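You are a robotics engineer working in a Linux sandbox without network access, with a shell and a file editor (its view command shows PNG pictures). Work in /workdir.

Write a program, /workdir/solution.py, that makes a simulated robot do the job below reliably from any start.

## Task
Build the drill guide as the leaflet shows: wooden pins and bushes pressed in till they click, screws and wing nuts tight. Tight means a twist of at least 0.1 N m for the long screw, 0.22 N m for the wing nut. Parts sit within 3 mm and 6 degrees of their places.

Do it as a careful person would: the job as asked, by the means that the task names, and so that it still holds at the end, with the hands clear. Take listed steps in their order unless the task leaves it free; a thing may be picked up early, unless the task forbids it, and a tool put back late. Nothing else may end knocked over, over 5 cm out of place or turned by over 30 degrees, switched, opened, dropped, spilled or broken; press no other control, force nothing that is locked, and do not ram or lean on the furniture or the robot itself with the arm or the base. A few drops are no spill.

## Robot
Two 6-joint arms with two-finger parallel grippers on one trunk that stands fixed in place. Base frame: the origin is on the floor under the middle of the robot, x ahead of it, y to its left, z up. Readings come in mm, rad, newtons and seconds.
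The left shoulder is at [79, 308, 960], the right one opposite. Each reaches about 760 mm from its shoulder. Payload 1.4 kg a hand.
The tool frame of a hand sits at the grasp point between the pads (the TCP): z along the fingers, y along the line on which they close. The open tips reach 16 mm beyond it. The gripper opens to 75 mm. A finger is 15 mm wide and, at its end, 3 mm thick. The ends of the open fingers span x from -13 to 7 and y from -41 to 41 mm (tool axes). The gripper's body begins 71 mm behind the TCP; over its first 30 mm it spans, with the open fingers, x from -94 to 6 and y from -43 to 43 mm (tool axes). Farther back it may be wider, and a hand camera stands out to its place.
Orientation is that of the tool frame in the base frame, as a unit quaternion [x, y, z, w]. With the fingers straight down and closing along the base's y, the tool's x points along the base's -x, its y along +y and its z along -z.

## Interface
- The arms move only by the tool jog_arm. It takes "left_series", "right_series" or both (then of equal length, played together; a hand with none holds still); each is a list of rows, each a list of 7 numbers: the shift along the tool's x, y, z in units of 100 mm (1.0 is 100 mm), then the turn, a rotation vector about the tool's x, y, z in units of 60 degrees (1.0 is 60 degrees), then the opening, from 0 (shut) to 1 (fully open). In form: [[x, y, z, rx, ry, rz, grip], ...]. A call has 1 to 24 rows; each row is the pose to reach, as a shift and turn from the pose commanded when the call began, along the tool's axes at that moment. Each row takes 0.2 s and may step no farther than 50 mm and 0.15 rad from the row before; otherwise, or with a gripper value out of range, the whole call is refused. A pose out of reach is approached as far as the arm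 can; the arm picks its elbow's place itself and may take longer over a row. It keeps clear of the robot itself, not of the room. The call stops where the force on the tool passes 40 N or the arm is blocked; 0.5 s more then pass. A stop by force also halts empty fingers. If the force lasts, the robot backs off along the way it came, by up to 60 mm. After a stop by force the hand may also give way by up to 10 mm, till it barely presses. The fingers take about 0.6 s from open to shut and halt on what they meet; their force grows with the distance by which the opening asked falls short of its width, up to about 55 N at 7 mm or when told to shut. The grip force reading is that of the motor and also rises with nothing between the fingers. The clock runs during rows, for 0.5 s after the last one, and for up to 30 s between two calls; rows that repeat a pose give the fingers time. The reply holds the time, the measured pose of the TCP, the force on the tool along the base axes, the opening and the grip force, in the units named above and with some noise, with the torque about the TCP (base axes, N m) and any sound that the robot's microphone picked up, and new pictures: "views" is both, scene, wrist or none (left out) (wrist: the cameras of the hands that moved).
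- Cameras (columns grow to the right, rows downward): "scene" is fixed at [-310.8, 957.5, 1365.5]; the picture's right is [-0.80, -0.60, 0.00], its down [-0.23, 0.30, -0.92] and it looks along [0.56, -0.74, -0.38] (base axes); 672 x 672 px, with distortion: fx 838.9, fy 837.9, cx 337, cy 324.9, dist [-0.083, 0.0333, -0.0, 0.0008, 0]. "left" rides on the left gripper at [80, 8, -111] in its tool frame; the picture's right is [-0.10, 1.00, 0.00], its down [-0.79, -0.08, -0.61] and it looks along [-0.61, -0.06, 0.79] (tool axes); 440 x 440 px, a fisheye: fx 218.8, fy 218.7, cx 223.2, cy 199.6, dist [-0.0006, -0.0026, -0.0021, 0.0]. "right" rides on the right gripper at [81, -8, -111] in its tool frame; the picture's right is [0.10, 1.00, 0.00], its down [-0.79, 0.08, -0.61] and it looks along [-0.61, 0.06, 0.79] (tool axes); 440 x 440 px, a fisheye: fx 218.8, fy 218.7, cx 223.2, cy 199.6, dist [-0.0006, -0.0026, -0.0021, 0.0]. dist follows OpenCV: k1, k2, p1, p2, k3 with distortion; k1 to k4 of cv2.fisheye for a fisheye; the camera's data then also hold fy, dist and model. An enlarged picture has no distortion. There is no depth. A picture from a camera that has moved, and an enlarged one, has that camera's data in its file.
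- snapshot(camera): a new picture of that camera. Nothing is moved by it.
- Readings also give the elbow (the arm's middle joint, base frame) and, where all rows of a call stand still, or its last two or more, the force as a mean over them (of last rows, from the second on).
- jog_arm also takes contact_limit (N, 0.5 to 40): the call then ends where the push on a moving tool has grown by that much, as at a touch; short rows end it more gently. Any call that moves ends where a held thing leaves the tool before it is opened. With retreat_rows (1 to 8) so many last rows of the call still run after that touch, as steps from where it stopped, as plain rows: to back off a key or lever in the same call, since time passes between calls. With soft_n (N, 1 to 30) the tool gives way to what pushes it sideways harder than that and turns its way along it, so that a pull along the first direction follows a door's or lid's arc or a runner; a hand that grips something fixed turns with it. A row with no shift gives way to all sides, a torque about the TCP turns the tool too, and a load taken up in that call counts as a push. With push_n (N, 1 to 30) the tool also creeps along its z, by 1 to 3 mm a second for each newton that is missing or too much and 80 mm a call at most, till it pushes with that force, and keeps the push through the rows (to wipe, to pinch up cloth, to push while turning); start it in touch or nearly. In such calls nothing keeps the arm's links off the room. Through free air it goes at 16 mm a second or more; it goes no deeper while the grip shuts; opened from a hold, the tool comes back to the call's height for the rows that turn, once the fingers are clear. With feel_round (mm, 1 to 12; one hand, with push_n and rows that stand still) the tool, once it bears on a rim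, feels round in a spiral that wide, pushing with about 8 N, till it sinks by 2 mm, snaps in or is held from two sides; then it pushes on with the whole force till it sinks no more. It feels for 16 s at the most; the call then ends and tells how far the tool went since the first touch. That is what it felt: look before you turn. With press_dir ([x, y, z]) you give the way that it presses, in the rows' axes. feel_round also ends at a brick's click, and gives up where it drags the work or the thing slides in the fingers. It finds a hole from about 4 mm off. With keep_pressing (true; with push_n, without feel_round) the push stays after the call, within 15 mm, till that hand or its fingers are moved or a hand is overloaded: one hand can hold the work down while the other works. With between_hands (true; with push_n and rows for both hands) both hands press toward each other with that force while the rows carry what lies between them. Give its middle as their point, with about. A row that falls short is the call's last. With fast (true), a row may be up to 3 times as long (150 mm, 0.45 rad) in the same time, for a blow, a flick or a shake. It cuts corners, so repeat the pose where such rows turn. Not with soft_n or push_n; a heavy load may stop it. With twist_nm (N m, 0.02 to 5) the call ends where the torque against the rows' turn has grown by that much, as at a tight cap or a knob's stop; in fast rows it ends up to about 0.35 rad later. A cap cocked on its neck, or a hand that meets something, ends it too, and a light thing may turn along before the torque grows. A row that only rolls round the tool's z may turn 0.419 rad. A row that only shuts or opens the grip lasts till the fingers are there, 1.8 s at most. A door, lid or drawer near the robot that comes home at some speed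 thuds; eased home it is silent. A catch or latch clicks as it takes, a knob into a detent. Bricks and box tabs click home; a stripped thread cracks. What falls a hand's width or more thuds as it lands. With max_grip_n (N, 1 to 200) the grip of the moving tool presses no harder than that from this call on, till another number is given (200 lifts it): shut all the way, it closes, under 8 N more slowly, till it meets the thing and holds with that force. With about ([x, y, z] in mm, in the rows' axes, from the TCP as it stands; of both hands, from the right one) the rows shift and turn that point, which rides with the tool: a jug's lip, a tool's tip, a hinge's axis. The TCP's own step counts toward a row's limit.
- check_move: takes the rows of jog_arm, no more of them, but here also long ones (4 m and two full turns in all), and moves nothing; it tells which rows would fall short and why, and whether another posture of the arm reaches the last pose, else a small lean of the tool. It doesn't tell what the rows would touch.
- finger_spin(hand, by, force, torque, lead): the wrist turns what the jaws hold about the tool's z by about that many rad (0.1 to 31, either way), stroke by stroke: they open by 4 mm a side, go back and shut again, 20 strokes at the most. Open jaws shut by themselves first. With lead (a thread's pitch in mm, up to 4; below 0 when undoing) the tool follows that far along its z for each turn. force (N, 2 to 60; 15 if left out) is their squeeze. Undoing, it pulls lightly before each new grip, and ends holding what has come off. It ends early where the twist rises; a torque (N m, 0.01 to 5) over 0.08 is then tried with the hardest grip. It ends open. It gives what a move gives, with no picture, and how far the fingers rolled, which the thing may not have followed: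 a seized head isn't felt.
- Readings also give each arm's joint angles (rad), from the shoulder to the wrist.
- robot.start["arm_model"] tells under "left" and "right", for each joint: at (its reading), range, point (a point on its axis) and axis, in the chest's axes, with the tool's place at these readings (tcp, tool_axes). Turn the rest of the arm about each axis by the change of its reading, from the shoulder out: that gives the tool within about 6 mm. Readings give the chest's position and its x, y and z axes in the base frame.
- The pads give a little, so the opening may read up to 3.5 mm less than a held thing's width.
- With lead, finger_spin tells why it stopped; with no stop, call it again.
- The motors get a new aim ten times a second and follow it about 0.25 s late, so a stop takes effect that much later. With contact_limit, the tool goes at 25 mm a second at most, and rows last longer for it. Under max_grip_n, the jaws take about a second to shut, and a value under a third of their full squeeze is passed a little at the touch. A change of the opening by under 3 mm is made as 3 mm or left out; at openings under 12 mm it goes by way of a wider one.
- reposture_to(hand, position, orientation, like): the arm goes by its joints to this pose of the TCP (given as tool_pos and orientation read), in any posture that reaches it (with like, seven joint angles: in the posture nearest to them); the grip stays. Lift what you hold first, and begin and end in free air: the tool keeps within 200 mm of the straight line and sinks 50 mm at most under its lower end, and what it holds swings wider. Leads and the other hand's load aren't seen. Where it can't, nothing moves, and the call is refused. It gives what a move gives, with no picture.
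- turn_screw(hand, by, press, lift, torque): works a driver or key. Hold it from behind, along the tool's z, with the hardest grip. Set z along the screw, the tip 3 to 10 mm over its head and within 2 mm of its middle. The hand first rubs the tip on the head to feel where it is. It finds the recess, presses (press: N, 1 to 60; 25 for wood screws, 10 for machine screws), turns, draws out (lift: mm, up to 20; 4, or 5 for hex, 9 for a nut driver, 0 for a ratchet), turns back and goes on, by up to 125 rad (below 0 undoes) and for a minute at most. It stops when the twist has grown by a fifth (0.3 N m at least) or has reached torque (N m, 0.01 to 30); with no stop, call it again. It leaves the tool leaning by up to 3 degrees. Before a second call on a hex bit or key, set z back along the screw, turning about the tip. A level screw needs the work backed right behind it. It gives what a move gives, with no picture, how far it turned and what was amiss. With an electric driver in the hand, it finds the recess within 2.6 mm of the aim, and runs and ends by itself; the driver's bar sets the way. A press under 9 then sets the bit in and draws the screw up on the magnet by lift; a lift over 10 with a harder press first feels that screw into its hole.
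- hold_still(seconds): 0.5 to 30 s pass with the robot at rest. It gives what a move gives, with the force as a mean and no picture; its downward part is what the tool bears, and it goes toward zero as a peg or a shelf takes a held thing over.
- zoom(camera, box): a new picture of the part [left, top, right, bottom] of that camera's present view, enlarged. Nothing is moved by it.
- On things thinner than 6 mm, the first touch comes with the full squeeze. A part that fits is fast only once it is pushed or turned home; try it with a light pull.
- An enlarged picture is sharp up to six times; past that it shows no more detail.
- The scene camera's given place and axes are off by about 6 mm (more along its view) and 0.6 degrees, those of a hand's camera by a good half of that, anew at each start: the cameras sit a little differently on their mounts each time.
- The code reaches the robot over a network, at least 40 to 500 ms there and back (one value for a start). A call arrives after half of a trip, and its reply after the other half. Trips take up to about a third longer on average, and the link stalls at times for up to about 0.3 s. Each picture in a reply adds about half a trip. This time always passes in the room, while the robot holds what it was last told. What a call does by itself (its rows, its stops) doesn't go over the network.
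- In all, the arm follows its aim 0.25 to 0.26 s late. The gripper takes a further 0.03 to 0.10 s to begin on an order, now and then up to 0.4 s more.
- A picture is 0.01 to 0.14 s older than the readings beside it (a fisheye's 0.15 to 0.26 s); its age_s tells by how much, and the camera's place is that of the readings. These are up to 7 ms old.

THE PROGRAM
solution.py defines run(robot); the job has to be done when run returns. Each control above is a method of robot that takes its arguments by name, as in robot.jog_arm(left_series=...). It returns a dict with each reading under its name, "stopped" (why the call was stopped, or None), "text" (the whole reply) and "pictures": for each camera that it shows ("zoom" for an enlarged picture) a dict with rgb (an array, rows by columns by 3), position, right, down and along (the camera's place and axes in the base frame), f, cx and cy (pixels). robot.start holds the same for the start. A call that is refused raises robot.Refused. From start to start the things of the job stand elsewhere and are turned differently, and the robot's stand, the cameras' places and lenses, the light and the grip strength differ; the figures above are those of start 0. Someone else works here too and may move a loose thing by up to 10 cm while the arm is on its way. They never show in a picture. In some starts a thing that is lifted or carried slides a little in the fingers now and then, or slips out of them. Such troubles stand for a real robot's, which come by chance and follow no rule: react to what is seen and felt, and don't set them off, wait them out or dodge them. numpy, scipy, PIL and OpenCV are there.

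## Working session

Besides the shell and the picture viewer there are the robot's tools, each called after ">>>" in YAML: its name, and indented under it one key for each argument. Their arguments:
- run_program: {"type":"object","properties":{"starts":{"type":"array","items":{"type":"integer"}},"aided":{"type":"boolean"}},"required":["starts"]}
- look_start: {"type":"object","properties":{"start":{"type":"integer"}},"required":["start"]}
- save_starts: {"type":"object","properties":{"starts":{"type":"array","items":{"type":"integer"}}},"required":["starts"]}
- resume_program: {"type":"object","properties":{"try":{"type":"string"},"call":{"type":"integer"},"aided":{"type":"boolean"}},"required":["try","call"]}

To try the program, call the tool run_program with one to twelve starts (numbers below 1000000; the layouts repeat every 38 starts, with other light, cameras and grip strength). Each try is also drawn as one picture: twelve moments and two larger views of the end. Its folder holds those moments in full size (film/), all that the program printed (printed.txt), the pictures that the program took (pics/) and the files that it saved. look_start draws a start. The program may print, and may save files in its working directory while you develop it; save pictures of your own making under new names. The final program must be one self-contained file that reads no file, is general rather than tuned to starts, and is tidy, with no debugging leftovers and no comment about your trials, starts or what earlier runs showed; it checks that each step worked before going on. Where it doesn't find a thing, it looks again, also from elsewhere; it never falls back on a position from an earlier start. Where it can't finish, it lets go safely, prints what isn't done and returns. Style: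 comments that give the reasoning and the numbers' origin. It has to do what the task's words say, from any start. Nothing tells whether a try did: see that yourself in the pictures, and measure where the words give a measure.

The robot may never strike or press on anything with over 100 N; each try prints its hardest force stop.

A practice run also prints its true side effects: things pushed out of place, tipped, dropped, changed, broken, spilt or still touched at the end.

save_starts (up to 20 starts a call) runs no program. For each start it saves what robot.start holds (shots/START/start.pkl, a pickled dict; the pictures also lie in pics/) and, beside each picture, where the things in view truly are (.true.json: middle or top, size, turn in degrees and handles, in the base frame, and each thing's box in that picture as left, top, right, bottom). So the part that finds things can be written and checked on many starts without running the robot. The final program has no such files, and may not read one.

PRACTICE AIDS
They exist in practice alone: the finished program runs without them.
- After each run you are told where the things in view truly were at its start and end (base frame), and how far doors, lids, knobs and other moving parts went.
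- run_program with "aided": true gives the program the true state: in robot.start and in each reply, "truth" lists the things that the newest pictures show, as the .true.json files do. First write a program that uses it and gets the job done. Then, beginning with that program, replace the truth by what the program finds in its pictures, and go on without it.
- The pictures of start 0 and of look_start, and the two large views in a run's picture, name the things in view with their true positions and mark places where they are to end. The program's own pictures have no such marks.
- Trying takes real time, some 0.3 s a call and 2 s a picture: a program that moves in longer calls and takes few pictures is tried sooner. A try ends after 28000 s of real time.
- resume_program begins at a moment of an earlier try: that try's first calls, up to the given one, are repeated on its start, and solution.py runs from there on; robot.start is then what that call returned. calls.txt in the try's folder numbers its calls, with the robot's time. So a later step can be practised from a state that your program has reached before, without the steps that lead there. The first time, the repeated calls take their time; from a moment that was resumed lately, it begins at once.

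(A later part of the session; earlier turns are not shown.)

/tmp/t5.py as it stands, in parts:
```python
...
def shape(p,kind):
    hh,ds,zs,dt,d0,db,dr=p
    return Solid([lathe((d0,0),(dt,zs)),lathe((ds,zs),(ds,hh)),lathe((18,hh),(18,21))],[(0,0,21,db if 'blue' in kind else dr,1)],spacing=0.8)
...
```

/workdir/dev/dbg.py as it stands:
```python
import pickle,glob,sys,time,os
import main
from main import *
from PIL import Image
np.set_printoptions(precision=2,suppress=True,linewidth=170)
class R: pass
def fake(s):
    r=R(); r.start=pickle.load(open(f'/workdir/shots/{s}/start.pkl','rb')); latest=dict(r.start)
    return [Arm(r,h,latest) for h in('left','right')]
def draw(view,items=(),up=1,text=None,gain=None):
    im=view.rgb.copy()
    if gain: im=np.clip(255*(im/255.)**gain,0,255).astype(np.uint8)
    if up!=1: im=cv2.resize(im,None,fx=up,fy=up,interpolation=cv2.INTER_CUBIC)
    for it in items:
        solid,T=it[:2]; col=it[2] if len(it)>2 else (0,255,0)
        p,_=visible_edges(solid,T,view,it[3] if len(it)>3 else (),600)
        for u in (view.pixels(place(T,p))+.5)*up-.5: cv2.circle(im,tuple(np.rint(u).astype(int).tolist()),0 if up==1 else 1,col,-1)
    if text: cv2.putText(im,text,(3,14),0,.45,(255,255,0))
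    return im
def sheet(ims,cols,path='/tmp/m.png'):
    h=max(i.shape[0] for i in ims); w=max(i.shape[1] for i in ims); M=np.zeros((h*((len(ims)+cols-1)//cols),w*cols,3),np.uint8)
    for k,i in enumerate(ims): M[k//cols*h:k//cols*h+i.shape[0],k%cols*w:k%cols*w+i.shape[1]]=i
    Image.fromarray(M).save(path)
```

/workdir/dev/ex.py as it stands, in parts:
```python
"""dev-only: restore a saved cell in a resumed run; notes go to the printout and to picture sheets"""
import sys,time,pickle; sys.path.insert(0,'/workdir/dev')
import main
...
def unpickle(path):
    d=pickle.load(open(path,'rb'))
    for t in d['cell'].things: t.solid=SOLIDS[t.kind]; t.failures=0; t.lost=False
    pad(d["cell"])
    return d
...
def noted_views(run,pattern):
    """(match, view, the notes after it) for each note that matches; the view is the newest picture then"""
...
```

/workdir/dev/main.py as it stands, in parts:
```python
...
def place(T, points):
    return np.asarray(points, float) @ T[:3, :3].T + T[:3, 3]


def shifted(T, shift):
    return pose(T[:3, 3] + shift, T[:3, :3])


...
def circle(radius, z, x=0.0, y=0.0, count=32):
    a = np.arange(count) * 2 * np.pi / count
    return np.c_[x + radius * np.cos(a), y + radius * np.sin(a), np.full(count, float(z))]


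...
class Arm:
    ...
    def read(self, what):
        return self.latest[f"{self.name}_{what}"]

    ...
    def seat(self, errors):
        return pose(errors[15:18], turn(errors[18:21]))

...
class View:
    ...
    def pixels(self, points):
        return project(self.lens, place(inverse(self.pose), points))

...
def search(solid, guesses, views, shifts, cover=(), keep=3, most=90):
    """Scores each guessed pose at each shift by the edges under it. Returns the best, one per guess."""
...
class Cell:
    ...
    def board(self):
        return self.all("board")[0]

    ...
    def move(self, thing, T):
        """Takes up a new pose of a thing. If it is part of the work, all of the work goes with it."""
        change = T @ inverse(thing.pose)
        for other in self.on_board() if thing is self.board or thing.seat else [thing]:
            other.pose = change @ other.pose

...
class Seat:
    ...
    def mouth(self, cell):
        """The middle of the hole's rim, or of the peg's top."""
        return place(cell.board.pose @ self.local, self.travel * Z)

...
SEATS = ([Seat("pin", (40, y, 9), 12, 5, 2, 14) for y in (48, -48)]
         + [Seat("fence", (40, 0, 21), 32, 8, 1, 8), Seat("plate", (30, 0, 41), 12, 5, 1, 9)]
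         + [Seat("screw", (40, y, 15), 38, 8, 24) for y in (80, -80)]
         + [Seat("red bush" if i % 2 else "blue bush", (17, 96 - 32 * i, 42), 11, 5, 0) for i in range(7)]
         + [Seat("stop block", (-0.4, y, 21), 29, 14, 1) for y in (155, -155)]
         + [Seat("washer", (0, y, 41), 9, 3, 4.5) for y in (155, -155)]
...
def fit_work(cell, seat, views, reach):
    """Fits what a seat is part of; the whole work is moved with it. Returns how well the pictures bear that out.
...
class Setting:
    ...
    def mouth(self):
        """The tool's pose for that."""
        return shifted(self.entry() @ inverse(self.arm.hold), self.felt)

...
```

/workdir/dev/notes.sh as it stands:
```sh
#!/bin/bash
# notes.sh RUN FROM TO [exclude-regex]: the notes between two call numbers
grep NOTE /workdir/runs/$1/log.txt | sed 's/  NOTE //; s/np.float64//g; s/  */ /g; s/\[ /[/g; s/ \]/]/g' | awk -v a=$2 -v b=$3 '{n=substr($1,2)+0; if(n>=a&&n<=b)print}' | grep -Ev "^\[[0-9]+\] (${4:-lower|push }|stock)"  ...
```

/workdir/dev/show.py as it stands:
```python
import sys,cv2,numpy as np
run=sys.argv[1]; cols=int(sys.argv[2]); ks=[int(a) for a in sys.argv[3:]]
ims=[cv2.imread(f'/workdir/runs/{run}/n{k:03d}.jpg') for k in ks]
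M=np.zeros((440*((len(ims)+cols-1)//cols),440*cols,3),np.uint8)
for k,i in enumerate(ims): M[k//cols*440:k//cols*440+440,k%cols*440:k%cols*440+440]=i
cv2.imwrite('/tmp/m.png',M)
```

```bash
cd /workdir && W=150 dev/notes.sh 078_start44 304 760 'lower|push |work|seek|stroke' | head -120
```

```text
[304] high plate 0.90 [-0.7 -0.9 0.3] #39
[304] DONE 3 plate t=518 cpu=75
[304] plan screw [570.7 299.5 747.7] 90 [(26.2, 'l', 33, False)]
[308] look screw 0.72 [-2.5 -2.2 -1.1] 86.81 #40
[315] grip 3.30 6 [1.5 -0.6 -0.1] [-0.5 -0. -0.]
[319] in hand screw 0.66 [-0.1 -1.3 -1.] [-0.5 -1. 0.] #41
[330] plan screw [441.2 -151.4 746.3] 86 [(6.8, 'r', 54, True)]
[335] look screw 0.85 [-1. -3.5 0.2] 85.60 #42
[340] grip 3.30 6 [1.1 0.8 0.7] [-1.9 -1.2 0.6]
[346] in hand screw 0.95 [0.5 -0.4 -5.6] [-0.8 -1. -0.2] #43
[354] felt 5.47 2.60
[356] in hand screw 0.94 [0.1 0. -0.] [-0.1 -0.1 -0.1] #45
[365] hop [2.1 0.4 -1.4] 0.83 [0. 0. 0.] [0.4 0.3 -0.]
[367] in hand screw 0.94 [0.1 -0.1 -0.] [-0. -0.1 -0.1] #47
[375] hop [-2.1 0. -1.6] 0.38 [-0.4 0. 0.] [1.7 0.5 -0.]
[377] in hand screw 0.93 [0.1 -0. -0.] [-0. -0.1 -0.1] #49
[381] hop [-0.3 -0.8 -0.7] -0.03 [0. 0. 0.] [0.6 0.5 -0.]
[383] in hand screw 0.93 [-0. -0. -0.] [-0. -0.1 -0.1] #51
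[391] hop [-0.1 0.6 -1.2] 0.42 [0. 0.8 0.] [0.5 0.1 -0.]
[393] in hand screw 0.92 [0.2 0.1 -0.] [-0. -0.1 0.] #53
[402] hop [1.4 -2. -1.4] 0.38 [0.8 -1.2 0.] [0.4 -0. -0.]
[404] in hand screw 0.94 [0. -0. -0.] [-0. -0. -0.1] #55
[410] hop [-0.9 2.4 -0.6] -0.07 [0. 1.6 0.] [0.7 -0.5 -0.]
[414] in hand screw 0.94 [-0.6 0.4 0.1] [0.2 -0.9 -0.1] #57
[421] felt 0.54 2.50
[423] in hand screw 0.94 [0. 0. -0.] [-0. -0.1 0.1] #59
[428] hop [1.4 0.2 -0.5] -0.27 [0. 0. 0.] [0.2 -0.1 -0.]
[430] in hand screw 0.93 [0. 0. -0.] [-0. -0.1 0.] #61
[440] hop [-1.3 -1.7 -1.1] 0.47 [-0.8 -1.6 -0.] [1.1 0.1 -0.]
[442] in hand screw 0.94 [0.1 -0. -0.] [-0. -0. 0.] #63
[451] hop [1.6 1.1 -1.2] 0.45 [0.4 1.6 0.] [0.8 0. 0.]
[453] in hand screw 0.94 [0. -0. -0.] [-0. -0. 0.] #65
[459] hop [-1.6 1.1 -0.8] 0.17 [-1.2 0.8 0.] [1.5 -0.3 0.]
[461] in hand screw 0.93 [0. -0. -0.] [-0. -0. 0.] #67
[466] hop [-1.5 -2. -1.] 0.28 [0.4 -1.6 0.] [1.3 -0.1 0.]
[468] in hand screw 0.93 [0. -0. -0.] [-0. -0. -0.] #69
[472] hop [1.8 -0.9 -1.] 0.26 [0.8 -1.2 0.] [0.1 -0.3 0.]
[476] in hand screw 0.95 [-0.3 0.7 0.9] [-0.2 -0.9 -0.] #71
[485] felt -0.11 2.40
[487] in hand screw 0.94 [0. 0. -0.] [-0. -0.1 0.] #73
[492] hop [0.6 0.5 0.1] -0.66 [0. 0. 0.] [0.7 -0.2 0.]
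[494] in hand screw 0.94 [0. 0. -0.] [-0. -0. 0.] #75
[500] hop [0.7 1.9 0.1] -0.82 [0.4 2.4 0.] [1.1 0.1 0.]
[502] in hand screw 0.93 [-0. 0. -0.] [-0. -0.1 0.] #77
[510] hop [0.1 -1.9 -0.6] -0.07 [0.4 -2.4 0.] [1.3 -0.2 0.]
[512] in hand screw 0.93 [0. -0. -0.] [-0. -0. 0.] #79
[521] hop [-2.4 0.7 -0.7] 0.01 [-2.4 0.4 0.] [1.1 0.1 0.]
[523] in hand screw 0.93 [-0. 0. -0.] [-0. -0.1 0.] #81
[530] hop [-0.3 2.7 -0.] -0.60 [0.4 2.8 0.] [1.1 0.3 0.]
[532] in hand screw 0.93 [0. -0. -0.] [-0. -0. 0.] #83
[540] hop [1.1 -2.7 -0.7] -0.02 [0.4 -2.8 0.] [0.6 0.2 0.]
[541] TROUBLE the screw does not go in
[546] in hand screw 0.90 [0.3 0.3 0.5] [-0.5 -0.8 -0.] #85
[558] plan screw [598.2 326.2 747.7] 90 [(8.4, 'l', 51, True), (26.0, 'l', 39, False)]
[562] look screw 0.77 [-6.7 -2.4 -1.3] 86.29 #86
[562] plan screw [591.5 323.8 746.4] 86 [(26.5, 'l', 42, False)]
[564] look screw 0.74 [1.3 -0.3 0.2] 87.10 #87
[574] grip 3.30 6 [0.5 0.2 0.7] [-0. 0.2 -0.1]
[579] in hand screw 0.77 [-0.2 -3.4 -1.7] [-0.4 -0.7 0.] #88
[590] plan screw [439.9 -178.4 746.4] 86 [(7.0, 'r', 51, True)]
[595] look screw 0.83 [-1.9 -5.6 0.] 85.80 #89
[600] grip 8.80 6 [1.1 0.4 0.9] [0. -0.3 -0.4]
[602] plan screw [438.1 -184. 746.5] 86 [(8.3, 'r', 51, True)]
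[604] look screw 0.84 [0.9 2.8 0.1] 85.45 #90
[609] grip 3.10 6 [0.2 1.2 -0.1] [-0.3 -0.8 0.2]
[615] in hand screw 0.96 [0.3 -0.2 -6.5] [-0.4 -1.1 -0.] #91
[624] felt 5.08 2.70
[626] in hand screw 0.94 [0.1 -0.1 -0.] [-0. -0.1 -0.1] #93
[636] hop [0.2 -0.6 -18.4] 18.42 [0. 0. 0.] [0.4 0.3 -0.]
[637] pushed [0.2 -0.6 -18.4] 18.42 #95
[643] high screw 0.93 [-0.4 0.4 3.] #97
[645] high screw 0.81 [0.2 -0.5 5.] #99
[707] TROUBLE the screw is not home
[709] high screw 0.82 [-0.2 -0. 1.3] #101
[711] high screw 0.77 [0.4 -0.3 0.8] #103
[758] high screw 0.79 [0. -0.1 0.1] #105
[758] DONE 4 screw t=1254 cpu=96
[758] plan screw [443.1 -0.1 746.5] 87 [(8.0, 'r', 54, True), (23.1, 'l', 15, False)]
```

```bash
cd /workdir && python dev/show.py 078_start44 4 43 44 45 46 55 56 91 92 93 94 95 97; W=150 dev/notes.sh 078_start44 340 366 'push ' | head -50
```

```text
[340] grip 3.30 6 [1.1 0.8 0.7] [-1.9 -1.2 0.6]
[346] in hand screw 0.95 [0.5 -0.4 -5.6] [-0.8 -1. -0.2] #43
[346] work screw 0.89 [-1.3 -0.5 0.] 0.07 #44
[347] lower [-0.6 0.7 -6.5] 0.00
[348] lower [-0.1 -0.2 -4.9] -0.05
[349] lower [0. 0.4 -0.8] -1.70
[350] lower [0.3 -0.9 0.5] -0.60
[351] lower [0.2 -0.7 4.1] -0.10
[352] lower [-0.6 -0.1 5.4] 0.80
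[353] lower [-0.7 -0.1 5.8] 1.00
[354] lower [-1. 0.2 6.1] 2.60
[354] felt 5.47 2.60
[356] in hand screw 0.94 [0.1 0. -0.] [-0.1 -0.1 -0.1] #45
[356] work screw 0.95 [1.1 -2.4 0.] -0.17 #46
[358] lower [-0.4 -0.4 -4.5] 0.00
[359] lower [0.6 1.2 -0.1] -0.85
[360] lower [0.7 0.9 0.1] 0.40
[361] lower [0.4 1.2 0.2] 0.00
[362] lower [0.2 1. 0.4] 0.20
[363] lower [-2.5 0.1 1.] 0.50
[364] lower [-2. -0.4 0.9] 1.40
[365] lower [-2.5 -0.7 1.4] 2.30
[365] hop [2.1 0.4 -1.4] 0.83 [0. 0. 0.] [0.4 0.3 -0.]
```

View /tmp/m.png

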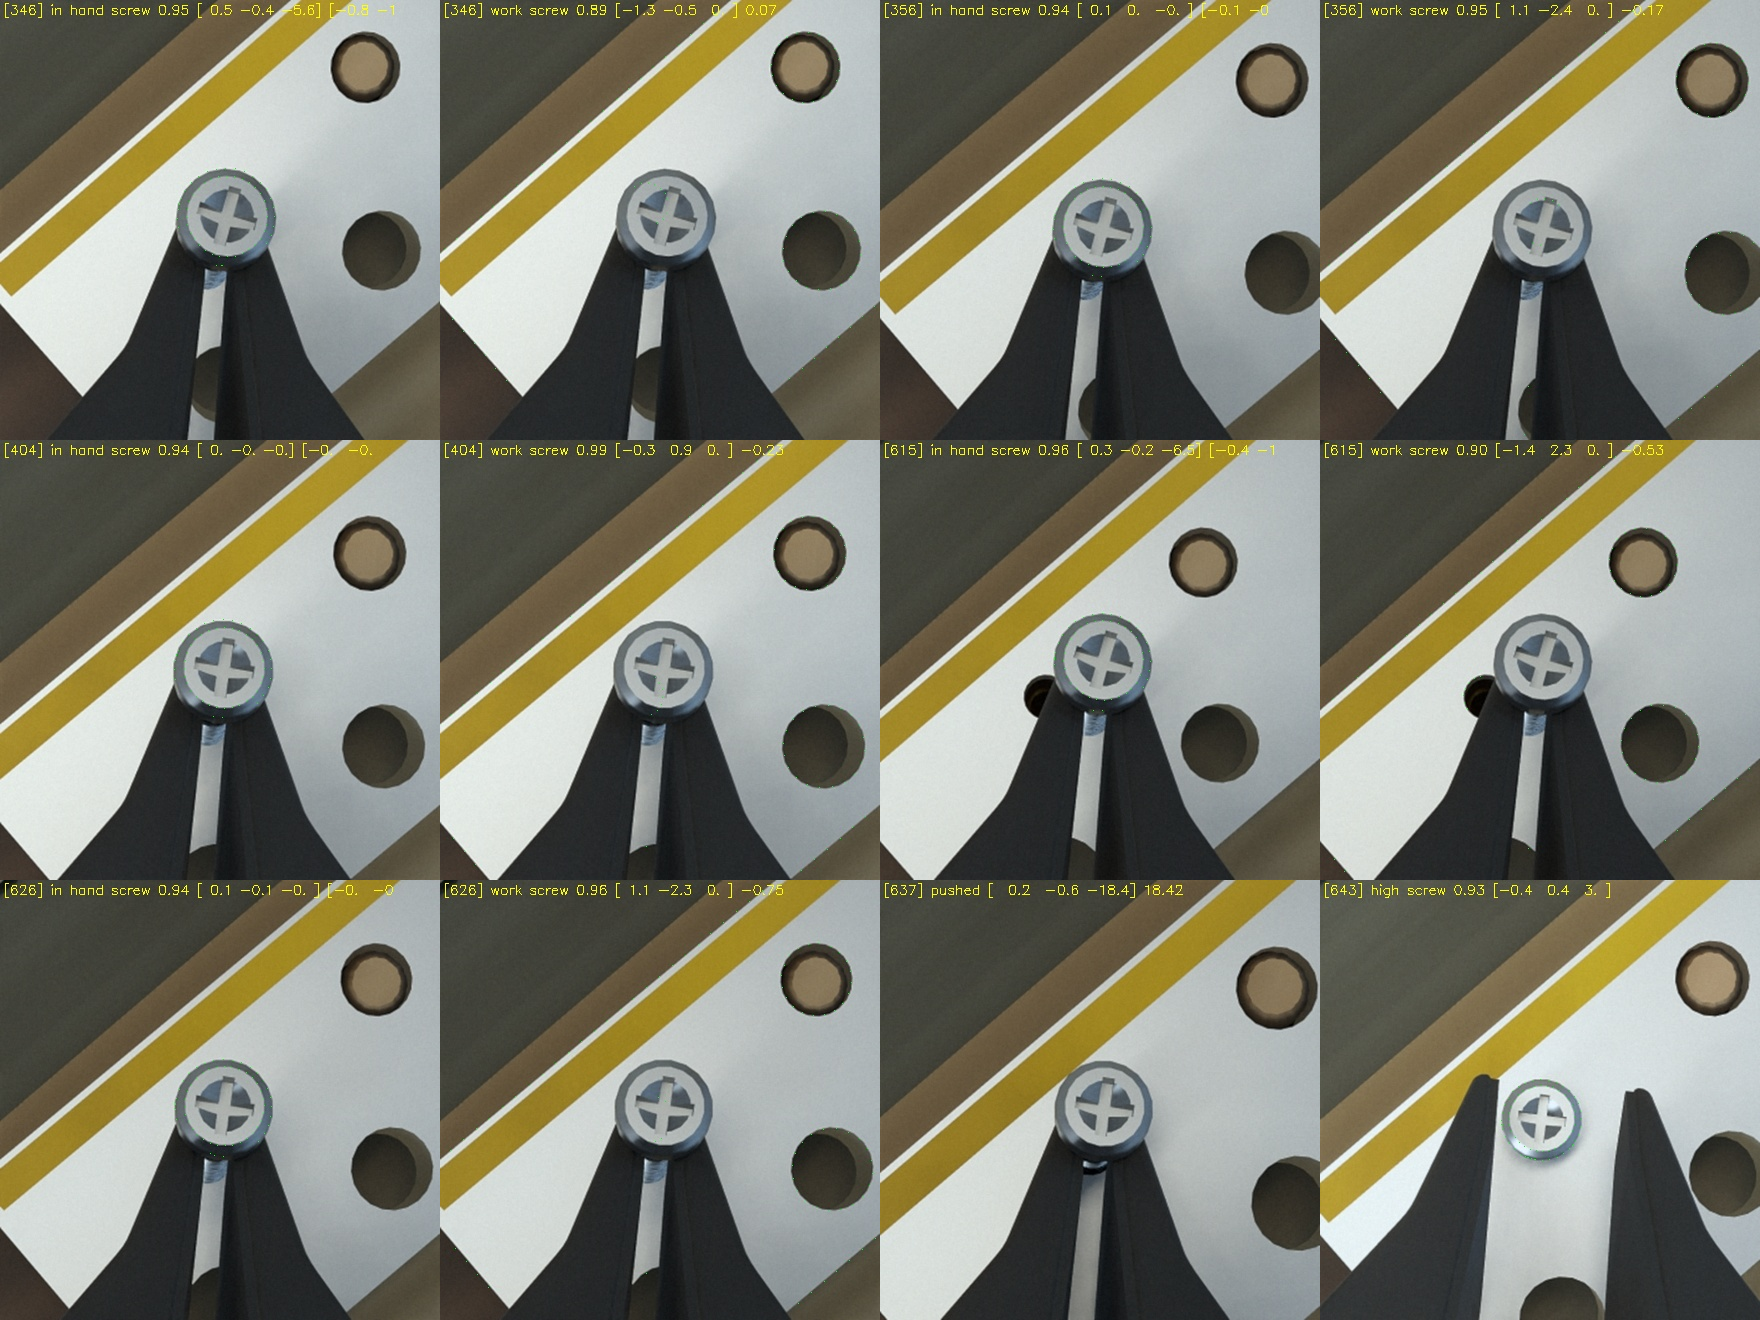

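```bash
cd /workdir && W=110 dev/notes.sh 078_start44 344 541 'lower|push |in hand' | sed 's/ #.*//' | paste - - | cut -c1-170; for r in runs/074_start* runs/078_start44; do echo -n "$(basename $r): "; python - $r <<'E'
import sys,re
L=open(sys.argv[1]+'/log.txt').read().replace('np.float64','').split('\n'); kind=None; out=''
for l in L:
    m=re.search(r'plan (\w+( \w+)?) \[.*?\] \d+ \[(.*)\]',l)
    if m: kind=m[1]; lean=re.findall(r"'([lr])', (-?\d+), True",m[3])
    if kind!='screw': continue
    if 'felt' in l and 'NOTE' in l: out+=' |'+''.join(lean[0] if lean else '')+' f'+l.split()[3][:4]
    m=re.search(r'hop \[(.*?)\] (-?[\d.]+)',l)
    if m: v=[float(x) for x in m[1].split()]; out+=' (%.1f,%.1f)'%(v[0],v[1])+'!' if float(m[2])>1.3 else ' .'
print(out)
E
done
```

```text
[346] work screw 0.89 [-1.3 -0.5 0.] 0.07	[354] felt 5.47 2.60
[356] work screw 0.95 [1.1 -2.4 0.] -0.17	[365] hop [2.1 0.4 -1.4] 0.83 [0. 0. 0.] [0.4 0.3 -0.]
[367] work screw 0.96 [-0.7 1.1 0.] -0.05	[375] hop [-2.1 0. -1.6] 0.38 [-0.4 0. 0.] [1.7 0.5 -0.]
[377] work screw 0.97 [0.5 -0.3 0.] -0.09	[381] hop [-0.3 -0.8 -0.7] -0.03 [0. 0. 0.] [0.6 0.5 -0.]
[383] work screw 0.99 [0.3 -0.4 0.] -0.21	[391] hop [-0.1 0.6 -1.2] 0.42 [0. 0.8 0.] [0.5 0.1 -0.]
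[393] work screw 0.99 [0.2 -0.2 0.] -0.23	[402] hop [1.4 -2. -1.4] 0.38 [0.8 -1.2 0.] [0.4 -0. -0.]
[404] work screw 0.99 [-0.3 0.9 0.] -0.23	[410] hop [-0.9 2.4 -0.6] -0.07 [0. 1.6 0.] [0.7 -0.5 -0.]
[414] work screw 0.90 [-1.1 1.5 0.] -0.02	[421] felt 0.54 2.50
[423] work screw 0.98 [1.5 -2.6 0.] -0.31	[428] hop [1.4 0.2 -0.5] -0.27 [0. 0. 0.] [0.2 -0.1 -0.]
[430] work screw 0.98 [-0.5 0.9 0.] -0.22	[440] hop [-1.3 -1.7 -1.1] 0.47 [-0.8 -1.6 -0.] [1.1 0.1 -0.]
[442] work screw 0.99 [0.5 -0.6 0.] -0.37	[451] hop [1.6 1.1 -1.2] 0.45 [0.4 1.6 0.] [0.8 0. 0.]
[453] work screw 0.99 [0.1 -0.3 0.] -0.47	[459] hop [-1.6 1.1 -0.8] 0.17 [-1.2 0.8 0.] [1.5 -0.3 0.]
[461] work screw 0.98 [0.1 0.1 0.] -0.47	[466] hop [-1.5 -2. -1.] 0.28 [0.4 -1.6 0.] [1.3 -0.1 0.]
[468] work screw 0.99 [-0. 0.1 0.] -0.47	[472] hop [1.8 -0.9 -1.] 0.26 [0.8 -1.2 0.] [0.1 -0.3 0.]
[476] work screw 0.90 [-1.2 2.5 0.] -0.24	[485] felt -0.11 2.40
[487] work screw 0.99 [1.5 -2.5 0.] -0.56	[492] hop [0.6 0.5 0.1] -0.66 [0. 0. 0.] [0.7 -0.2 0.]
[494] work screw 0.99 [-0. 0.2 0.] -0.57	[500] hop [0.7 1.9 0.1] -0.82 [0.4 2.4 0.] [1.1 0.1 0.]
[502] work screw 0.98 [-0. -0.2 0.] -0.61	[510] hop [0.1 -1.9 -0.6] -0.07 [0.4 -2.4 0.] [1.3 -0.2 0.]
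[512] work screw 0.97 [-0.4 0.5 0.] -0.56	[521] hop [-2.4 0.7 -0.7] 0.01 [-2.4 0.4 0.] [1.1 0.1 0.]
[523] work screw 0.98 [0.3 -0.5 0.] -0.65	[530] hop [-0.3 2.7 -0.] -0.60 [0.4 2.8 0.] [1.1 0.3 0.]
[532] work screw 0.99 [0.3 -0. 0.] -0.68	[540] hop [1.1 -2.7 -0.7] -0.02 [0.4 -2.8 0.] [0.6 0.2 0.]
[541] TROUBLE the screw does not go in	
074_start1:  |r45 f4.57 (-0.1,-0.6)! |r51 f3.43 (0.0,-0.5)!
074_start10:  |r48 f2.74 (0.0,0.0)! |r48 f2.54 . (-2.3,-0.4)!
074_start11:  |l51 f3.44 . . . . . . |l51 f0.39 . . (-1.2,-2.1)!
074_start12: 
074_start13:  |l48 f1.98 (0.7,-0.1)! |r54 f3.81 (-0.0,-0.1)!
074_start15:  |r54 f4.06 (0.1,0.8)! |r54 f3.84 . . (0.0,1.1)!
074_start19:  |l51 f3.27 . . . (-0.8,1.7)! |r54 f3.96 (-0.4,-0.6)!
074_start3:  |l51 f4.12 (-0.2,0.2)!
074_start6:  |r48 f4.61 (0.1,0.1)! |r48 f6.29 . . . . . . |r48 f0.29 . (-0.4,2.1)!
074_start7:  |r54 f3.40 (-0.5,-0.3)! |r45 f3.18 . (-1.0,-0.4)!
074_start8:  |l33 f2.51 (-0.8,-0.1)! |r45 f4.54 (-1.9,0.1)!
074_start9:  |r54 f3.09 (0.3,-0.6)! |r45 f3.20 (-1.2,-0.2)!
078_start44:  |r54 f5.47 . . . . . . |r54 f0.54 . . . . . . |r54 f-0.1 . . . . . . |r51 f5.08 (0.2,-0.6)! |r54 f4.93 . . . . . . |r54 f0.28 . . . . . . |r54 f0.29 . . . . . . |r54 f11.6 . (0.6,-0.3)! |r15 f0.21 (-0.5,-0.1)!
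```

```bash
cd /workdir && grep -l feel_round runs/*/log.txt dev/* 2>/dev/null | head -20; grep -h feel_round runs/*/log.txt | cut -c1-420 | head -14; ls runs | wc -l; ls *.md notes* 2>/dev/null
```

```text
runs/025_start1/log.txt
runs/033_start0/log.txt
135 jog_arm l n=2 [0.0, 0.0, 0.0, 0.0, 0.0, 0.0, 0.0] {'push_n': 10, 'feel_round': 4, 'press_dir': [0.41413915301604276, -0.002640556919105367, 0.9102097502215144]} -> t=197.1 p=[507.7, -65.0, 796.1] F=[-9.4, 8.4, 11.6] T=[0.05, 0.0, -0.11] w=8.9/54.6 {"left joints allow a turn about the tool's z of": [2.094, -1.92], 'the left tool went since the first touch': [0.1, -0.5, -2.5]}
152 jog_arm l n=2 [0.0, 0.0, 0.0, 0.0, 0.0, 0.0, 0.0] {'push_n': 10, 'feel_round': 4, 'press_dir': [0.4122300220737538, -0.0024326349507132034, 0.9110765561621421]} -> t=231.8 p=[509.4, -64.8, 799.5] F=[0.4, -0.6, 6.2] T=[0.14, 0.16, 0.06] w=8.9/55.1 {"left joints allow a turn about the tool's z of": [2.094, -1.92], 'the left tool went since the first touch': [0.2, -0.5, -0.1]}
169 jog_arm l n=2 [0.0, 0.0, 0.0, 0.0, 0.0, 0.0, 0.0] {'push_n': 10, 'feel_round': 4, 'press_dir': [0.4069578103535367, 0.006171218916927122, 0.9134261090254285]} -> t=265.5 p=[507.7, -67.9, 800.2] F=[6.6, -6.0, 5.3] T=[0.22, 0.12, 0.12] w=8.9/55.3 {"left joints allow a turn about the tool's z of": [2.094, -1.92], 'the left tool went since the first touch': [0.2, -0.5, -0.7]}
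186 jog_arm l n=2 [0.0, 0.0, 0.0, 0.0, 0.0, 0.0, 0.0] {'push_n': 10, 'feel_round': 4, 'press_dir': [0.4131395700661746, 0.0011093142083785815, 0.9106670440218662]} -> t=299.4 p=[505.8, -64.7, 799.8] F=[-10.3, 10.4, 6.9] T=[-0.03, -0.02, 0.0] w=8.9/55.0 {"left joints allow a turn about the tool's z of": [2.094, -1.92], 'the left tool went since the first touch': [0.4, -0.6, -0.3]}
187 jog_arm l n=2 [0.0, 0.0, 0.0, 0.0, 0.0, 0.0, 0.0] {'push_n': 10, 'feel_round': 3, 'press_dir': [0.15436351622444264, -0.013597989507901065, 0.9879205431309591]} -> t=290.3 p=[368.7, -19.2, 778.2] F=[2.5, -2.3, 10.3] T=[0.1, 0.04, 0.07] w=16.4/55.4 {"left joints allow a turn about the tool's z of": [2.967, -1.222], 'the left tool went since the first touch': [0.0, 0.0, -0.2], 'stops so far': '1, the hardest at 40 
121
```

```bash
cd /workdir && cat src/45_fit.py; sed -n 1,110p src/40_views.py
```

```text
# ======================================================================================
# Fitting shapes to the edges in pictures
# ======================================================================================

def edge_field(view):
    """Per pixel, the 2 x 2 tensor of the squared colour gradient, in units of the grain.

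    Dividing by the local brightness makes an edge as strong in the hand's shadow as in the
    light. Hue counts more than brightness, as a shadow on the grey mat has no edge in it.
    """
    if view.field is None:
        red, green, blue = view.rgb.astype(np.float32).transpose(2, 0, 1)
        grey, size = (red + green + blue) / 3, 0.7 if view.lens.get("model") == "fisheye" else 1.2
        planes = [cv2.GaussianBlur(grey, (0, 0), size)]
        planes += [1.5 * cv2.GaussianBlur(channel - green, (0, 0), 1.3 * size) for channel in (red, blue)]
        gx, gy = (np.array([cv2.Sobel(plane, -1, *order) for plane in planes]) for order in ((1, 0), (0, 1)))
        field = np.array([(gx * gx).sum(0), (gx * gy).sum(0), (gy * gy).sum(0)])
        field /= (cv2.GaussianBlur(grey, (0, 0), 8 * size) + 25) ** 2
        view.field = field / max(np.median((field[0] + field[2])[40:180, 60:380]), 1e-4)
    return view.field


def edge_strength(view, pixels, normals):
    """How much more the colour changes across a line than along it."""
    xx, xy, yy = (map_coordinates(plane, np.moveaxis(pixels, -1, 0)[::-1], order=1) for plane in edge_field(view))
    nx, ny = normals[..., 0], normals[..., 1]
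    across = np.maximum(xx * nx * nx + 2 * xy * nx * ny + yy * ny * ny, 0)
    return np.maximum(np.sqrt(across) - 0.7 * np.sqrt(np.maximum(xx + yy - across, 0)), 0)


def credit(strength):
    """0 for grain, towards 1 for a clear edge, so that one bright edge cannot outvote the rest."""
    return strength ** 2 / (strength ** 2 + 2.5 ** 2)


def visible_edges(solid, T, view, cover=(), most=260):
    """Edge points in the solid's frame, and their normals in the picture.

    cover: (solid, pose) pairs that may stand in front. None: not even the hand does.
    """
    points, along = solid.edges(place(inverse(T), view.eye))
    keep = view.shows(place(T, points), None if cover is None else 0.6)
    for other, there in cover or ():
        back = inverse(there)
        keep &= ~screened(place(back @ T, points), place(back, view.eye), other.pieces, 0.05)
    keep = np.nonzero(keep)[0]
    keep = keep[::len(keep) // most + 1]
    tangent = unit(view.pixels(place(T, points[keep] + 0.1 * along[keep])) - view.pixels(place(T, points[keep])))
    return points[keep], tangent[:, ::-1] * (1, -1)


def freedom(shifts=(), turns=()):
    """Ways in which a pose is uncertain: shifts (mm) and turns (rad), each as long as its spread."""
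    return np.array([np.r_[v, 0, 0, 0] for v in shifts] + [np.r_[0, 0, 0, v] for v in turns])


def nearest_edges(view, pixels, normals, span):
    """For each pixel, the way along its normal to the best edge within about `span`, and its worth."""
    steps = np.linspace(-1.5, 1.5, 25) * span
    profile = edge_strength(view, pixels[:, None] + steps[:, None] * normals[:, None], normals[:, None])
    before, here, after = profile[:, :-2], profile[:, 1:-1], profile[:, 2:]
    worth = credit(here) * (here >= np.maximum(before, after)) * np.exp(-0.5 * (steps[1:-1] / span) ** 2)
    pick = np.arange(len(pixels)), worth.argmax(1)
    nudge = 0.5 * (after - before)[pick] / np.maximum((2 * here - before - after)[pick], 1e-6)
    return steps[1:-1][pick[1]] + np.clip(nudge, -1, 1) * (steps[1] - steps[0]), worth[pick]


def fit(solid, T, views, free, reach=2.0, cover=(), pivot=None):
    """Moves a solid, within `free`, till its edges lie on those of the pictures.

    reach is how far off (mm) the edges may be at first. Returns the pose and the share of
    its visible edges that the pictures bear out.
    """
    centre = place(T, solid.middle) if pivot is None else pivot
    amounts, support = np.zeros(len(free)), 0.0

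    def moved(u):
        twist = u @ free
        return shifted(swung(T, centre, twist[3:]), twist[:3])

    for width in np.geomspace(reach, min(reach, 0.35), 7):
        now = moved(amounts)
        nudged = [moved(amounts + 0.01 * step) for step in np.eye(len(free))]
        slopes, offsets, weights, worths = [], [], [], []
        for view in views:
            points, normals = visible_edges(solid, now, view, cover)
            if len(points) >= 8:
                pixels, span = view.pixels(place(now, points)), max(width * view.scale(centre), 1.2)
                offset, worth = nearest_edges(view, pixels, normals, span)
                slope = [((view.pixels(place(other, points)) - pixels) * normals).sum(1) / 0.01 for other in nudged]
                slopes.append(np.array(slope).T / span)
                offsets.append(offset / span)
                # Neighbouring samples share their errors: a picture counts as 60 of them.
                weights.append(9 * worth * min(1, 60 / len(points)))
                worths.append(worth)
        if not slopes:
            return T, 0.0
        slope, offset, weight = np.vstack(slopes), np.concatenate(offsets), np.concatenate(weights)
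        change = np.zeros(len(free))
        for _ in range(4):
            trust = weight / (1 + 6 * (offset - slope @ change) ** 2)
            change = np.linalg.solve(slope.T * trust @ slope + np.eye(len(free)), slope.T * trust @ offset - amounts)
        amounts, support = amounts + change, np.concatenate(worths).mean()
    return moved(amounts), support


def edge_maps(view, blur):
    """Edge credit for eight directions of the normal, widened by `blur` pixels."""
    xx, xy, yy = edge_field(view)
    maps = []
    for angle in np.arange(8) * np.pi / 8:
        nx, ny = np.float32(np.cos(angle)), np.float32(np.sin(angle))
        across = np.maximum(xx * nx * nx + 2 * xy * nx * ny + yy * ny * ny, 0)
        strength = np.maximum(np.sqrt(across) - np.sqrt(np.maximum(xx + yy - across, 0)), 0)
        maps.append(cv2.GaussianBlur(credit(strength), (0, 0), blur))
    return np.array(maps)


def search(solid, guesses, views, shifts, cover=(), keep=3, most=90):
    """Scores each guessed pose at each shift by the edges under it. Returns the best, one per guess."""
    step = np.sort(np.linalg.norm(shifts - shifts[0], axis=1))[1]
    # Where the edges leave a shift open, as along a slab, the least one is to win.
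    scores = np.tile(-0.04 * (shifts ** 2).sum(1) / (shifts ** 2).sum(1).max(), (len(guesses), 1))
    for view in views:
        maps = edge_maps(view, max(0.6, 0.45 * step * view.scale(place(guesses[0], solid.middle))))
        for T, score in zip(guesses, scores):
            points, normals = visible_edges(solid, T, view, cover, most)
            if len(points) >= 8:
                there = place(T, points)
                pixels = view.pixels(there)
                slopes = np.array([view.pixels(there + axis) - pixels for axis in np.eye(3)])
                pixels = np.rint(pixels + np.tensordot(shifts, slopes, 1)).astype(int)
                pixels = np.clip(pixels, 0, np.array(maps.shape[:0:-1]) - 1)
                bins = np.rint(np.arctan2(normals[:, 1], normals[:, 0]) * 8 / np.pi).astype(int) % 8
                score += maps[bins, pixels[..., 1], pixels[..., 0]].sum(1) / max(len(points), 30)
    return [shifted(guesses[i], shifts[scores[i].argmax()]) for i in np.argsort(-scores.max(1), kind="stable")[:keep]]


def grid(reach, step, first=X, second=Y):
    steps = np.arange(-np.ceil(reach / step), np.ceil(reach / step) + 1) * step
    return np.array([a * first + b * second for a in steps for b in steps if np.hypot(a, b) <= reach + step])


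def view_grid(view, point, reach, step, rise):
    """Shifts that move a point evenly over the picture, each the likeliest one that does so.

    rise: how uncertain the point's height is, for 1 mm that its place is.
    """
    ray = unit(point - view.eye)
    across = unit(np.cross(ray, view.pose[:3, 1]) * (1, 1, 0))
    upward = unit(np.cross(across, ray))
    likeliest = upward * (1, 1, rise ** 2)
    return grid(reach, step, across, likeliest / (likeliest @ upward))


# ======================================================================================
# Pictures
# ======================================================================================

def camera_pose(picture):
    axes = np.c_[picture["right"], picture["down"], picture["along"]]
    return pose(picture["position"], Rotation.from_matrix(axes).as_matrix())


def bent(lens, angle):
    return angle * (1 + sum(k * angle ** (2 * i + 2) for i, k in enumerate(lens["dist"])))


def centre_of(lens):
    """cx and cy count from the picture's corner, arrays from the middle of the first pixel."""
    return np.array([lens["cx"], lens["cy"]]) - 0.5


def project(lens, points):
    """Pixels of points given in the camera's frame."""
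    if lens.get("model") == "fisheye":
        off_axis = np.maximum(np.hypot(points[:, 0], points[:, 1]), 1e-9)
        scale = bent(lens, np.arctan2(off_axis, points[:, 2])) / off_axis
    else:
        scale = 1 / np.maximum(points[:, 2], 1e-3)
    return points[:, :2] * scale[:, None] * (lens["f"], lens.get("fy", lens["f"])) + centre_of(lens)


class View:
    """A picture of a hand camera, with the camera's true pose."""

    def __init__(self, arm, picture):
        self.arm, self.lens, self.rgb = arm, picture, picture["rgb"]
        self.q = joints_for(shifted(camera_pose(picture), -arm.foot) @ inverse(arm.mount))
        self.torques = weight_torques(self.q)
        self.opening, self.field = arm.width(), None
        self.hand = [faces_of(piece) for piece in finger_pieces(self.opening) + HAND_PIECES]
        self.update()

    def update(self):
        """Takes up the arm's present calibration."""
        self.tool = self.arm.flange(self.q, self.torques, self.arm.errors)
        self.pose = self.tool @ self.arm.eye()
        self.eye = self.pose[:3, 3]

    def pixels(self, points):
        return project(self.lens, place(inverse(self.pose), points))

    def rays(self, pixels):
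        lens = self.lens
        flat = (pixels - centre_of(lens)) / (lens["f"], lens.get("fy", lens["f"]))
        radius = angle = np.linalg.norm(flat, axis=1)
        if lens.get("model") == "fisheye":
            for _ in range(3):
                angle = angle + radius - bent(lens, angle)
        else:
            angle = np.arctan(radius)
        return np.c_[unit(flat) * np.sin(angle)[:, None], np.cos(angle)] @ self.pose[:3, :3].T

    def on_plane(self, pixels, z):
        rays = self.rays(pixels)
        return self.eye + rays * ((z - self.eye[2]) / np.minimum(rays[:, 2], -1e-3))[:, None]

    def scale(self, point):
        """Pixels per mm at a point."""
        return self.lens["f"] / np.linalg.norm(point - self.eye, axis=-1)

    def shows(self, points, margin=1.0, border=4):
        """Which points lie in the picture and are not behind the hand itself (mm of margin)."""
        pixels = self.pixels(points)
        seen = ((pixels > border) & (pixels < np.array(self.rgb.shape[1::-1]) - 1 - border)).all(1)
        seen &= unit(points - self.eye) @ self.pose[:3, 2] > 0.5  # the fisheye's rim is black
        if margin is not None:
            back = inverse(self.tool)
            seen[seen] = ~screened(place(back, points[seen]), place(back, self.eye), self.hand, -margin)
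        return seen


def dark_spots(view):
    """Pixels of round dark spots: peaks of the smaller curvature of the brightness."""
    brightness = np.log(view.rgb.max(2).astype(np.float32) + 15)
    best = 0
    for size in (1.2, 1.8, 2.6, 3.8, 5.5):
        smooth = cv2.GaussianBlur(brightness, (0, 0), size)
        xx, yy, xy = (cv2.Sobel(smooth, -1, dx, dy) / 4 for dx, dy in ((2, 0), (0, 2), (1, 1)))
        best = np.maximum(best, size ** 2 * ((xx + yy) / 2 - np.hypot((xx - yy) / 2, xy)))
    rows, columns = np.nonzero((best == cv2.dilate(best, np.ones((5, 5)))) & (best > 0.06))
    return np.c_[columns, rows].astype(float)


def find_pattern(view, spots, holes, z, least, yaw_limit=np.pi, stretch=0.15):
    """Looks for a pattern of holes on a level top at height z, before the camera is trusted.

    Pairs of spots are tried as pairs of holes; the best trials are then fitted with a
    homography's affine part, which takes up a few degrees of camera error. Returns the
    pattern's pose, the holes that were matched and their pixels, or None.
    """
    points = view.on_plane(spots, z)
    keep = (np.linalg.norm(points - view.eye, axis=1) < 2.0 * (view.eye[2] - z)) & view.shows(points, 4)
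    spots, found = spots[keep], points[keep, :2] @ (1, 1j)
    model = holes[:, :2] @ (1, 1j)
    trials = []
    for i, j in itertools.combinations(range(len(model)), 2):
        if 60 < abs(model[j] - model[i]) < 170:
            ratio = (found[None] - found[:, None]) / (model[j] - model[i])
            a, b = np.nonzero((abs(abs(ratio) - 1) < stretch) & (abs(np.angle(ratio)) <= yaw_limit))
            trials += list(found[a, None] + ratio[a, b, None] * (model - model[i]))
    if not trials:
        return None
    trials = np.array(trials)
```

```bash
cd /workdir && python - <<'E'
import cv2,numpy as np
ims=[]
for n in (45,55,83,93,95):
    im=cv2.imread(f'runs/078_start44/n{n:03d}.jpg'); ims.append(cv2.resize(im[160:330,165:285],None,fx=3,fy=3,interpolation=cv2.INTER_CUBIC))
cv2.imwrite('/tmp/m.png',np.hstack(ims))
E
W=150 dev/notes.sh 078_start44 758 1210 'lower|push |seek|stroke|work|in hand screw 0.9. \[-?0\.' | head -60
```

```text
[758] high screw 0.79 [0. -0.1 0.1] #105
[758] DONE 4 screw t=1254 cpu=96
[758] plan screw [443.1 -0.1 746.5] 87 [(8.0, 'r', 54, True), (23.1, 'l', 15, False)]
[761] look screw 0.83 [0.9 -7.4 0.] 85.68 #106
[768] grip 3.30 6 [-0.2 0.2 -0.3] [-0.8 -0.8 0.1]
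[781] felt 4.93 3.40
[790] hop [-0.5 0.3 -0.7] 0.08 [0. 0. 0.] [0.5 0.1 -0.]
[801] hop [1.4 0.1 -1.2] 0.20 [0.8 -0.4 0.] [0.2 0.3 -0.]
[810] hop [0.6 -1.2 -0.8] -0.21 [-0.4 -0.8 -0.] [0.6 0.6 -0.]
[819] hop [-0.5 1.4 -1.1] 0.36 [-0.8 0.8 0.] [1.2 0.3 0.]
[829] hop [-1.5 -1.2 -0.9] -0.19 [-1.2 -0.8 -0.] [1.3 0.7 0.]
[836] hop [1.2 1.4 -1.2] 0.34 [1.2 1.2 0.] [1.1 0.4 0.]
[847] felt 0.28 4.00
[856] hop [-1.8 -0.5 -0.6] -0.04 [0. 0. 0.] [1.1 0.6 0.]
[866] hop [1.4 -1.7 -0.9] 0.17 [0.8 -1.6 0.] [0. 0.2 0.]
[875] hop [-0.6 2.6 -1.1] 0.43 [-1.6 1.6 0.] [0.4 0.2 0.]
[885] hop [-0.6 -1.8 -0.9] 0.22 [-0.4 -2. -0.] [1. 0.8 0.]
[897] hop [-1.8 2. -1.8] 1.15 [-2. 1.2 0.] [0.9 0.9 0.]
[905] hop [2.8 -1.2 -1.] 0.02 [2.4 0.4 0.] [1. 1.4 0.]
[916] felt 0.29 2.60
[925] hop [-1.1 -0.7 -0.5] -0.12 [0. 0. 0.] [1.3 0.4 0.]
[934] hop [2.6 2.1 -0.7] 0.05 [2. 1.2 0.] [0.6 -0. 0.]
[943] hop [1.4 0.4 -1.1] 0.34 [1.6 0.8 0.] [1. 0.5 0.]
[951] hop [-2.5 0.6 -0.7] 0.10 [-2.8 0.4 0.] [0.8 0.3 0.]
[960] hop [0.1 -2.7 -0.9] 0.25 [0. -2.8 0.] [1. 0.4 0.]
[969] hop [0.5 2.6 -1.1] 0.12 [0.8 2.4 0.] [1. 0.4 0.]
[970] TROUBLE the screw does not go in
[985] plan screw [440.8 -126.4 746.5] 86 [(9.0, 'r', 54, True), (21.3, 'l', 15, False)]
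[987] look screw 0.87 [2. -9.3 0.] 85.81 #150
[987] plan screw [442.8 -135.7 746.5] 86 [(9.1, 'r', 54, True), (21.3, 'l', 15, False)]
[989] look screw 0.86 [0.3 -0.3 0.1] 85.64 #151
[998] grip 3.30 6 [1.2 0.1 0.3] [-2.9 -0.5 0.9]
[1010] felt 11.68 0.80
[1017] hop [-0.9 0.9 4.5] -5.06 [0. 0. 0.] [0.5 0.1 -0.]
[1027] hop [0.6 -0.3 -3.7] 2.85 [0.4 -0.4 0.] [-0.1 0.7 0.]
[1032] pushed [-0. -2.1 -15.4] 13.74 #158
[1039] high screw 0.71 [0.2 0.3 19.5] #160
[1039] astray 19.50 [0. 0. 2.5]
[1039] plan screw [609.6 -193.4 797.5] 1 [(3.0, 'r', 15, True)]
[1043] high screw 0.74 [1.2 0.6 5.1] #162
[1043] plan screw [610.6 -190.9 783.1] 0 [(3.3, 'r', 15, True)]
[1045] high screw 0.75 [1.1 -0.1 5.8] #164
[1056] grip 9.50 11 [0.1 -0.3 0.4] [-0.1 0.2 0.8]
[1064] felt 0.21 2.60
[1072] hop [-0.5 -0.1 -16.4] 15.89 [0. 0. 0.] [0.5 0.1 -0.]
[1073] pushed [-0.5 -0.1 -16.4] 15.89 #169
[1079] high screw 0.84 [-1.6 -0.4 5.5] #171
[1081] high screw 0.76 [-1.6 -0.5 5.2] #173
[1099] TROUBLE the screw is not home
[1102] high screw 0.80 [-0.1 0.4 6.9] #177
[1104] high screw 0.66 [-0.2 -0.4 4.9] #179
[1207] high screw 0.69 [0.6 1.3 -0.8] #181
[1207] DONE 5 screw t=1933 cpu=119
[1207] plan blue bush [581.4 136. 752.5] 0 [(1.0, 'l', 27, True)]
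```

View /tmp/m.png

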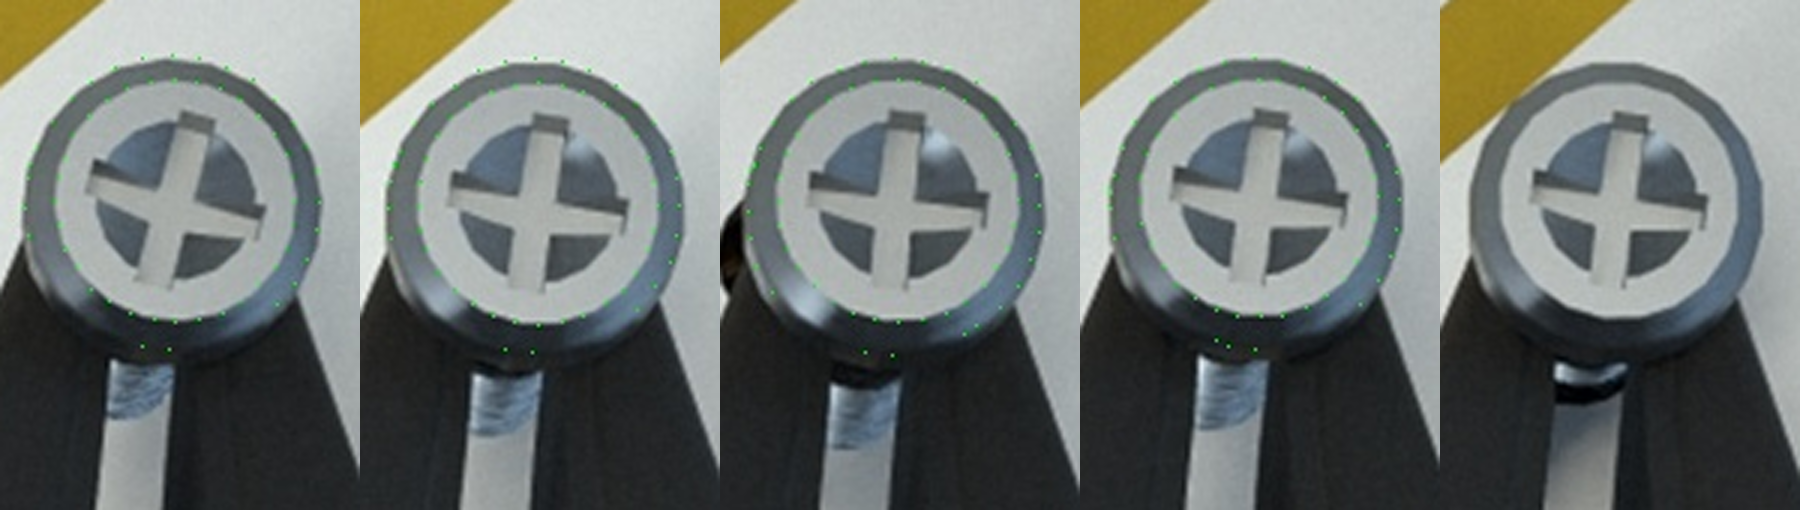

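```bash
cd /workdir && export OMP_NUM_THREADS=1; cat > /tmp/tip.py <<'E'
import sys,re,pickle; sys.path.insert(0,'/workdir/dev')
from ex import *
STATE['quiet']=('work','seek')
main.note=lambda *a:None
def hops(run):
    """per hop: view, tool pose at landing (reading-based), landed, depth, seat"""
    cell,out=noted_views(run,r'\[(\d+)\] in hand screw')
    st=unpickle(f'/workdir/runs/{run}/s3.pk')['cell']
    cell.things=st.things
    for t in cell.things:
        if t.seat: t.fast=True
    L=open(f'/workdir/runs/{run}/log.txt').read().split('\n'); P={}
    for l in L:
        m=re.match(r'(\d+) jog_arm .* p=\[(.*?)\] F=\[(.*?)\]',l)
        if m: P[int(m[1])]=np.array([float(x) for x in m[2].split(',')])
    done4=[int(m[1]) for m in re.finditer(r'\[(\d+)\] (DONE|FAILED) 4 ',"\n".join(L))]
    res=[]
    for m,load,after in out:
        a=[x for x in after if ' push ' not in x]
        if len(a)>1 and ' work ' in a[0] and ' hop ' in a[1]:
            h=re.search(r'\[(\d+)\] hop \[(.*?)\] (-?[\d.]+)',a[1]); n=int(m[1]); k=int(h[1])
            res.append(dict(view=load(),n=n,move=P[k]-P[n-1],landed=np.array([float(x) for x in h[2].split()]),depth=float(h[3]),seat=SEATS[4 if not done4 or n<done4[0] else 5]))
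    return cell,res
if __name__=='__main__':
  allr=[]
  for run in sys.argv[1:]:
    try: cell,res=hops(run)
    except Exception as e: print(run,e); continue
    for r in res:
        v=r['view']; seat=r['seat']
        for a in cell.arms: a.held=None
        pad=place(v.tool,(2,0,13)); 
        cell.move(cell.board,shifted(cell.board.pose,(pad-seat.mouth(cell))*(1,1,0)))
        r['support']=fit_work(cell,seat,[v],8); r['support']=fit_work(cell,seat,[v],3); r['mouth']=seat.mouth(cell); r['run']=run; v.field=None; v.arm=None
        allr.append(r)
  pickle.dump(allr,open('/tmp/hops.pk','wb')); print(len(allr))
E
python /tmp/tip.py 074_start{1,3,6,7,8,9,10,11,13,15,19} 078_start44; cat > /tmp/tip2.py <<'E'
import sys,re,pickle; sys.path.insert(0,'/workdir/dev')
from ex import *
R=pickle.load(open('/tmp/hops.pk','rb')); ims=[]
for i,r in enumerate(R):
    if r['depth']>1.3 or i%4==0:
        v=r['view']; im=v.rgb.copy(); c=v.pixels(r['mouth'][None])[0].astype(int)
        for p in v.pixels(r['mouth']+circle(3.4,0,count=16)): cv2.circle(im,(int(p[0]),int(p[1])),1,(255,0,0),-1)
        s=im.shape[0]/440; h=int(80*s); crop=cv2.resize(cv2.getRectSubPix(im,(int(1.4*h),2*h),(float(c[0]),float(c[1]))),(168,240))
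        cv2.putText(crop,f"{r['run'][-2:]} {r['n']} {'IN' if r['depth']>1.3 else ''} {r['support']:.2f}",(2,12),0,0.45,(0,255,0),1); ims.append(crop)
while len(ims)%10: ims.append(ims[0]*0)
cv2.imwrite('/tmp/m.png',np.vstack([np.hstack(ims[i:i+10]) for i in range(0,len(ims),10)])[...,::-1]); print(v.rgb.shape)
E
python /tmp/tip2.py
```

```text
82
(440, 440, 3)
```

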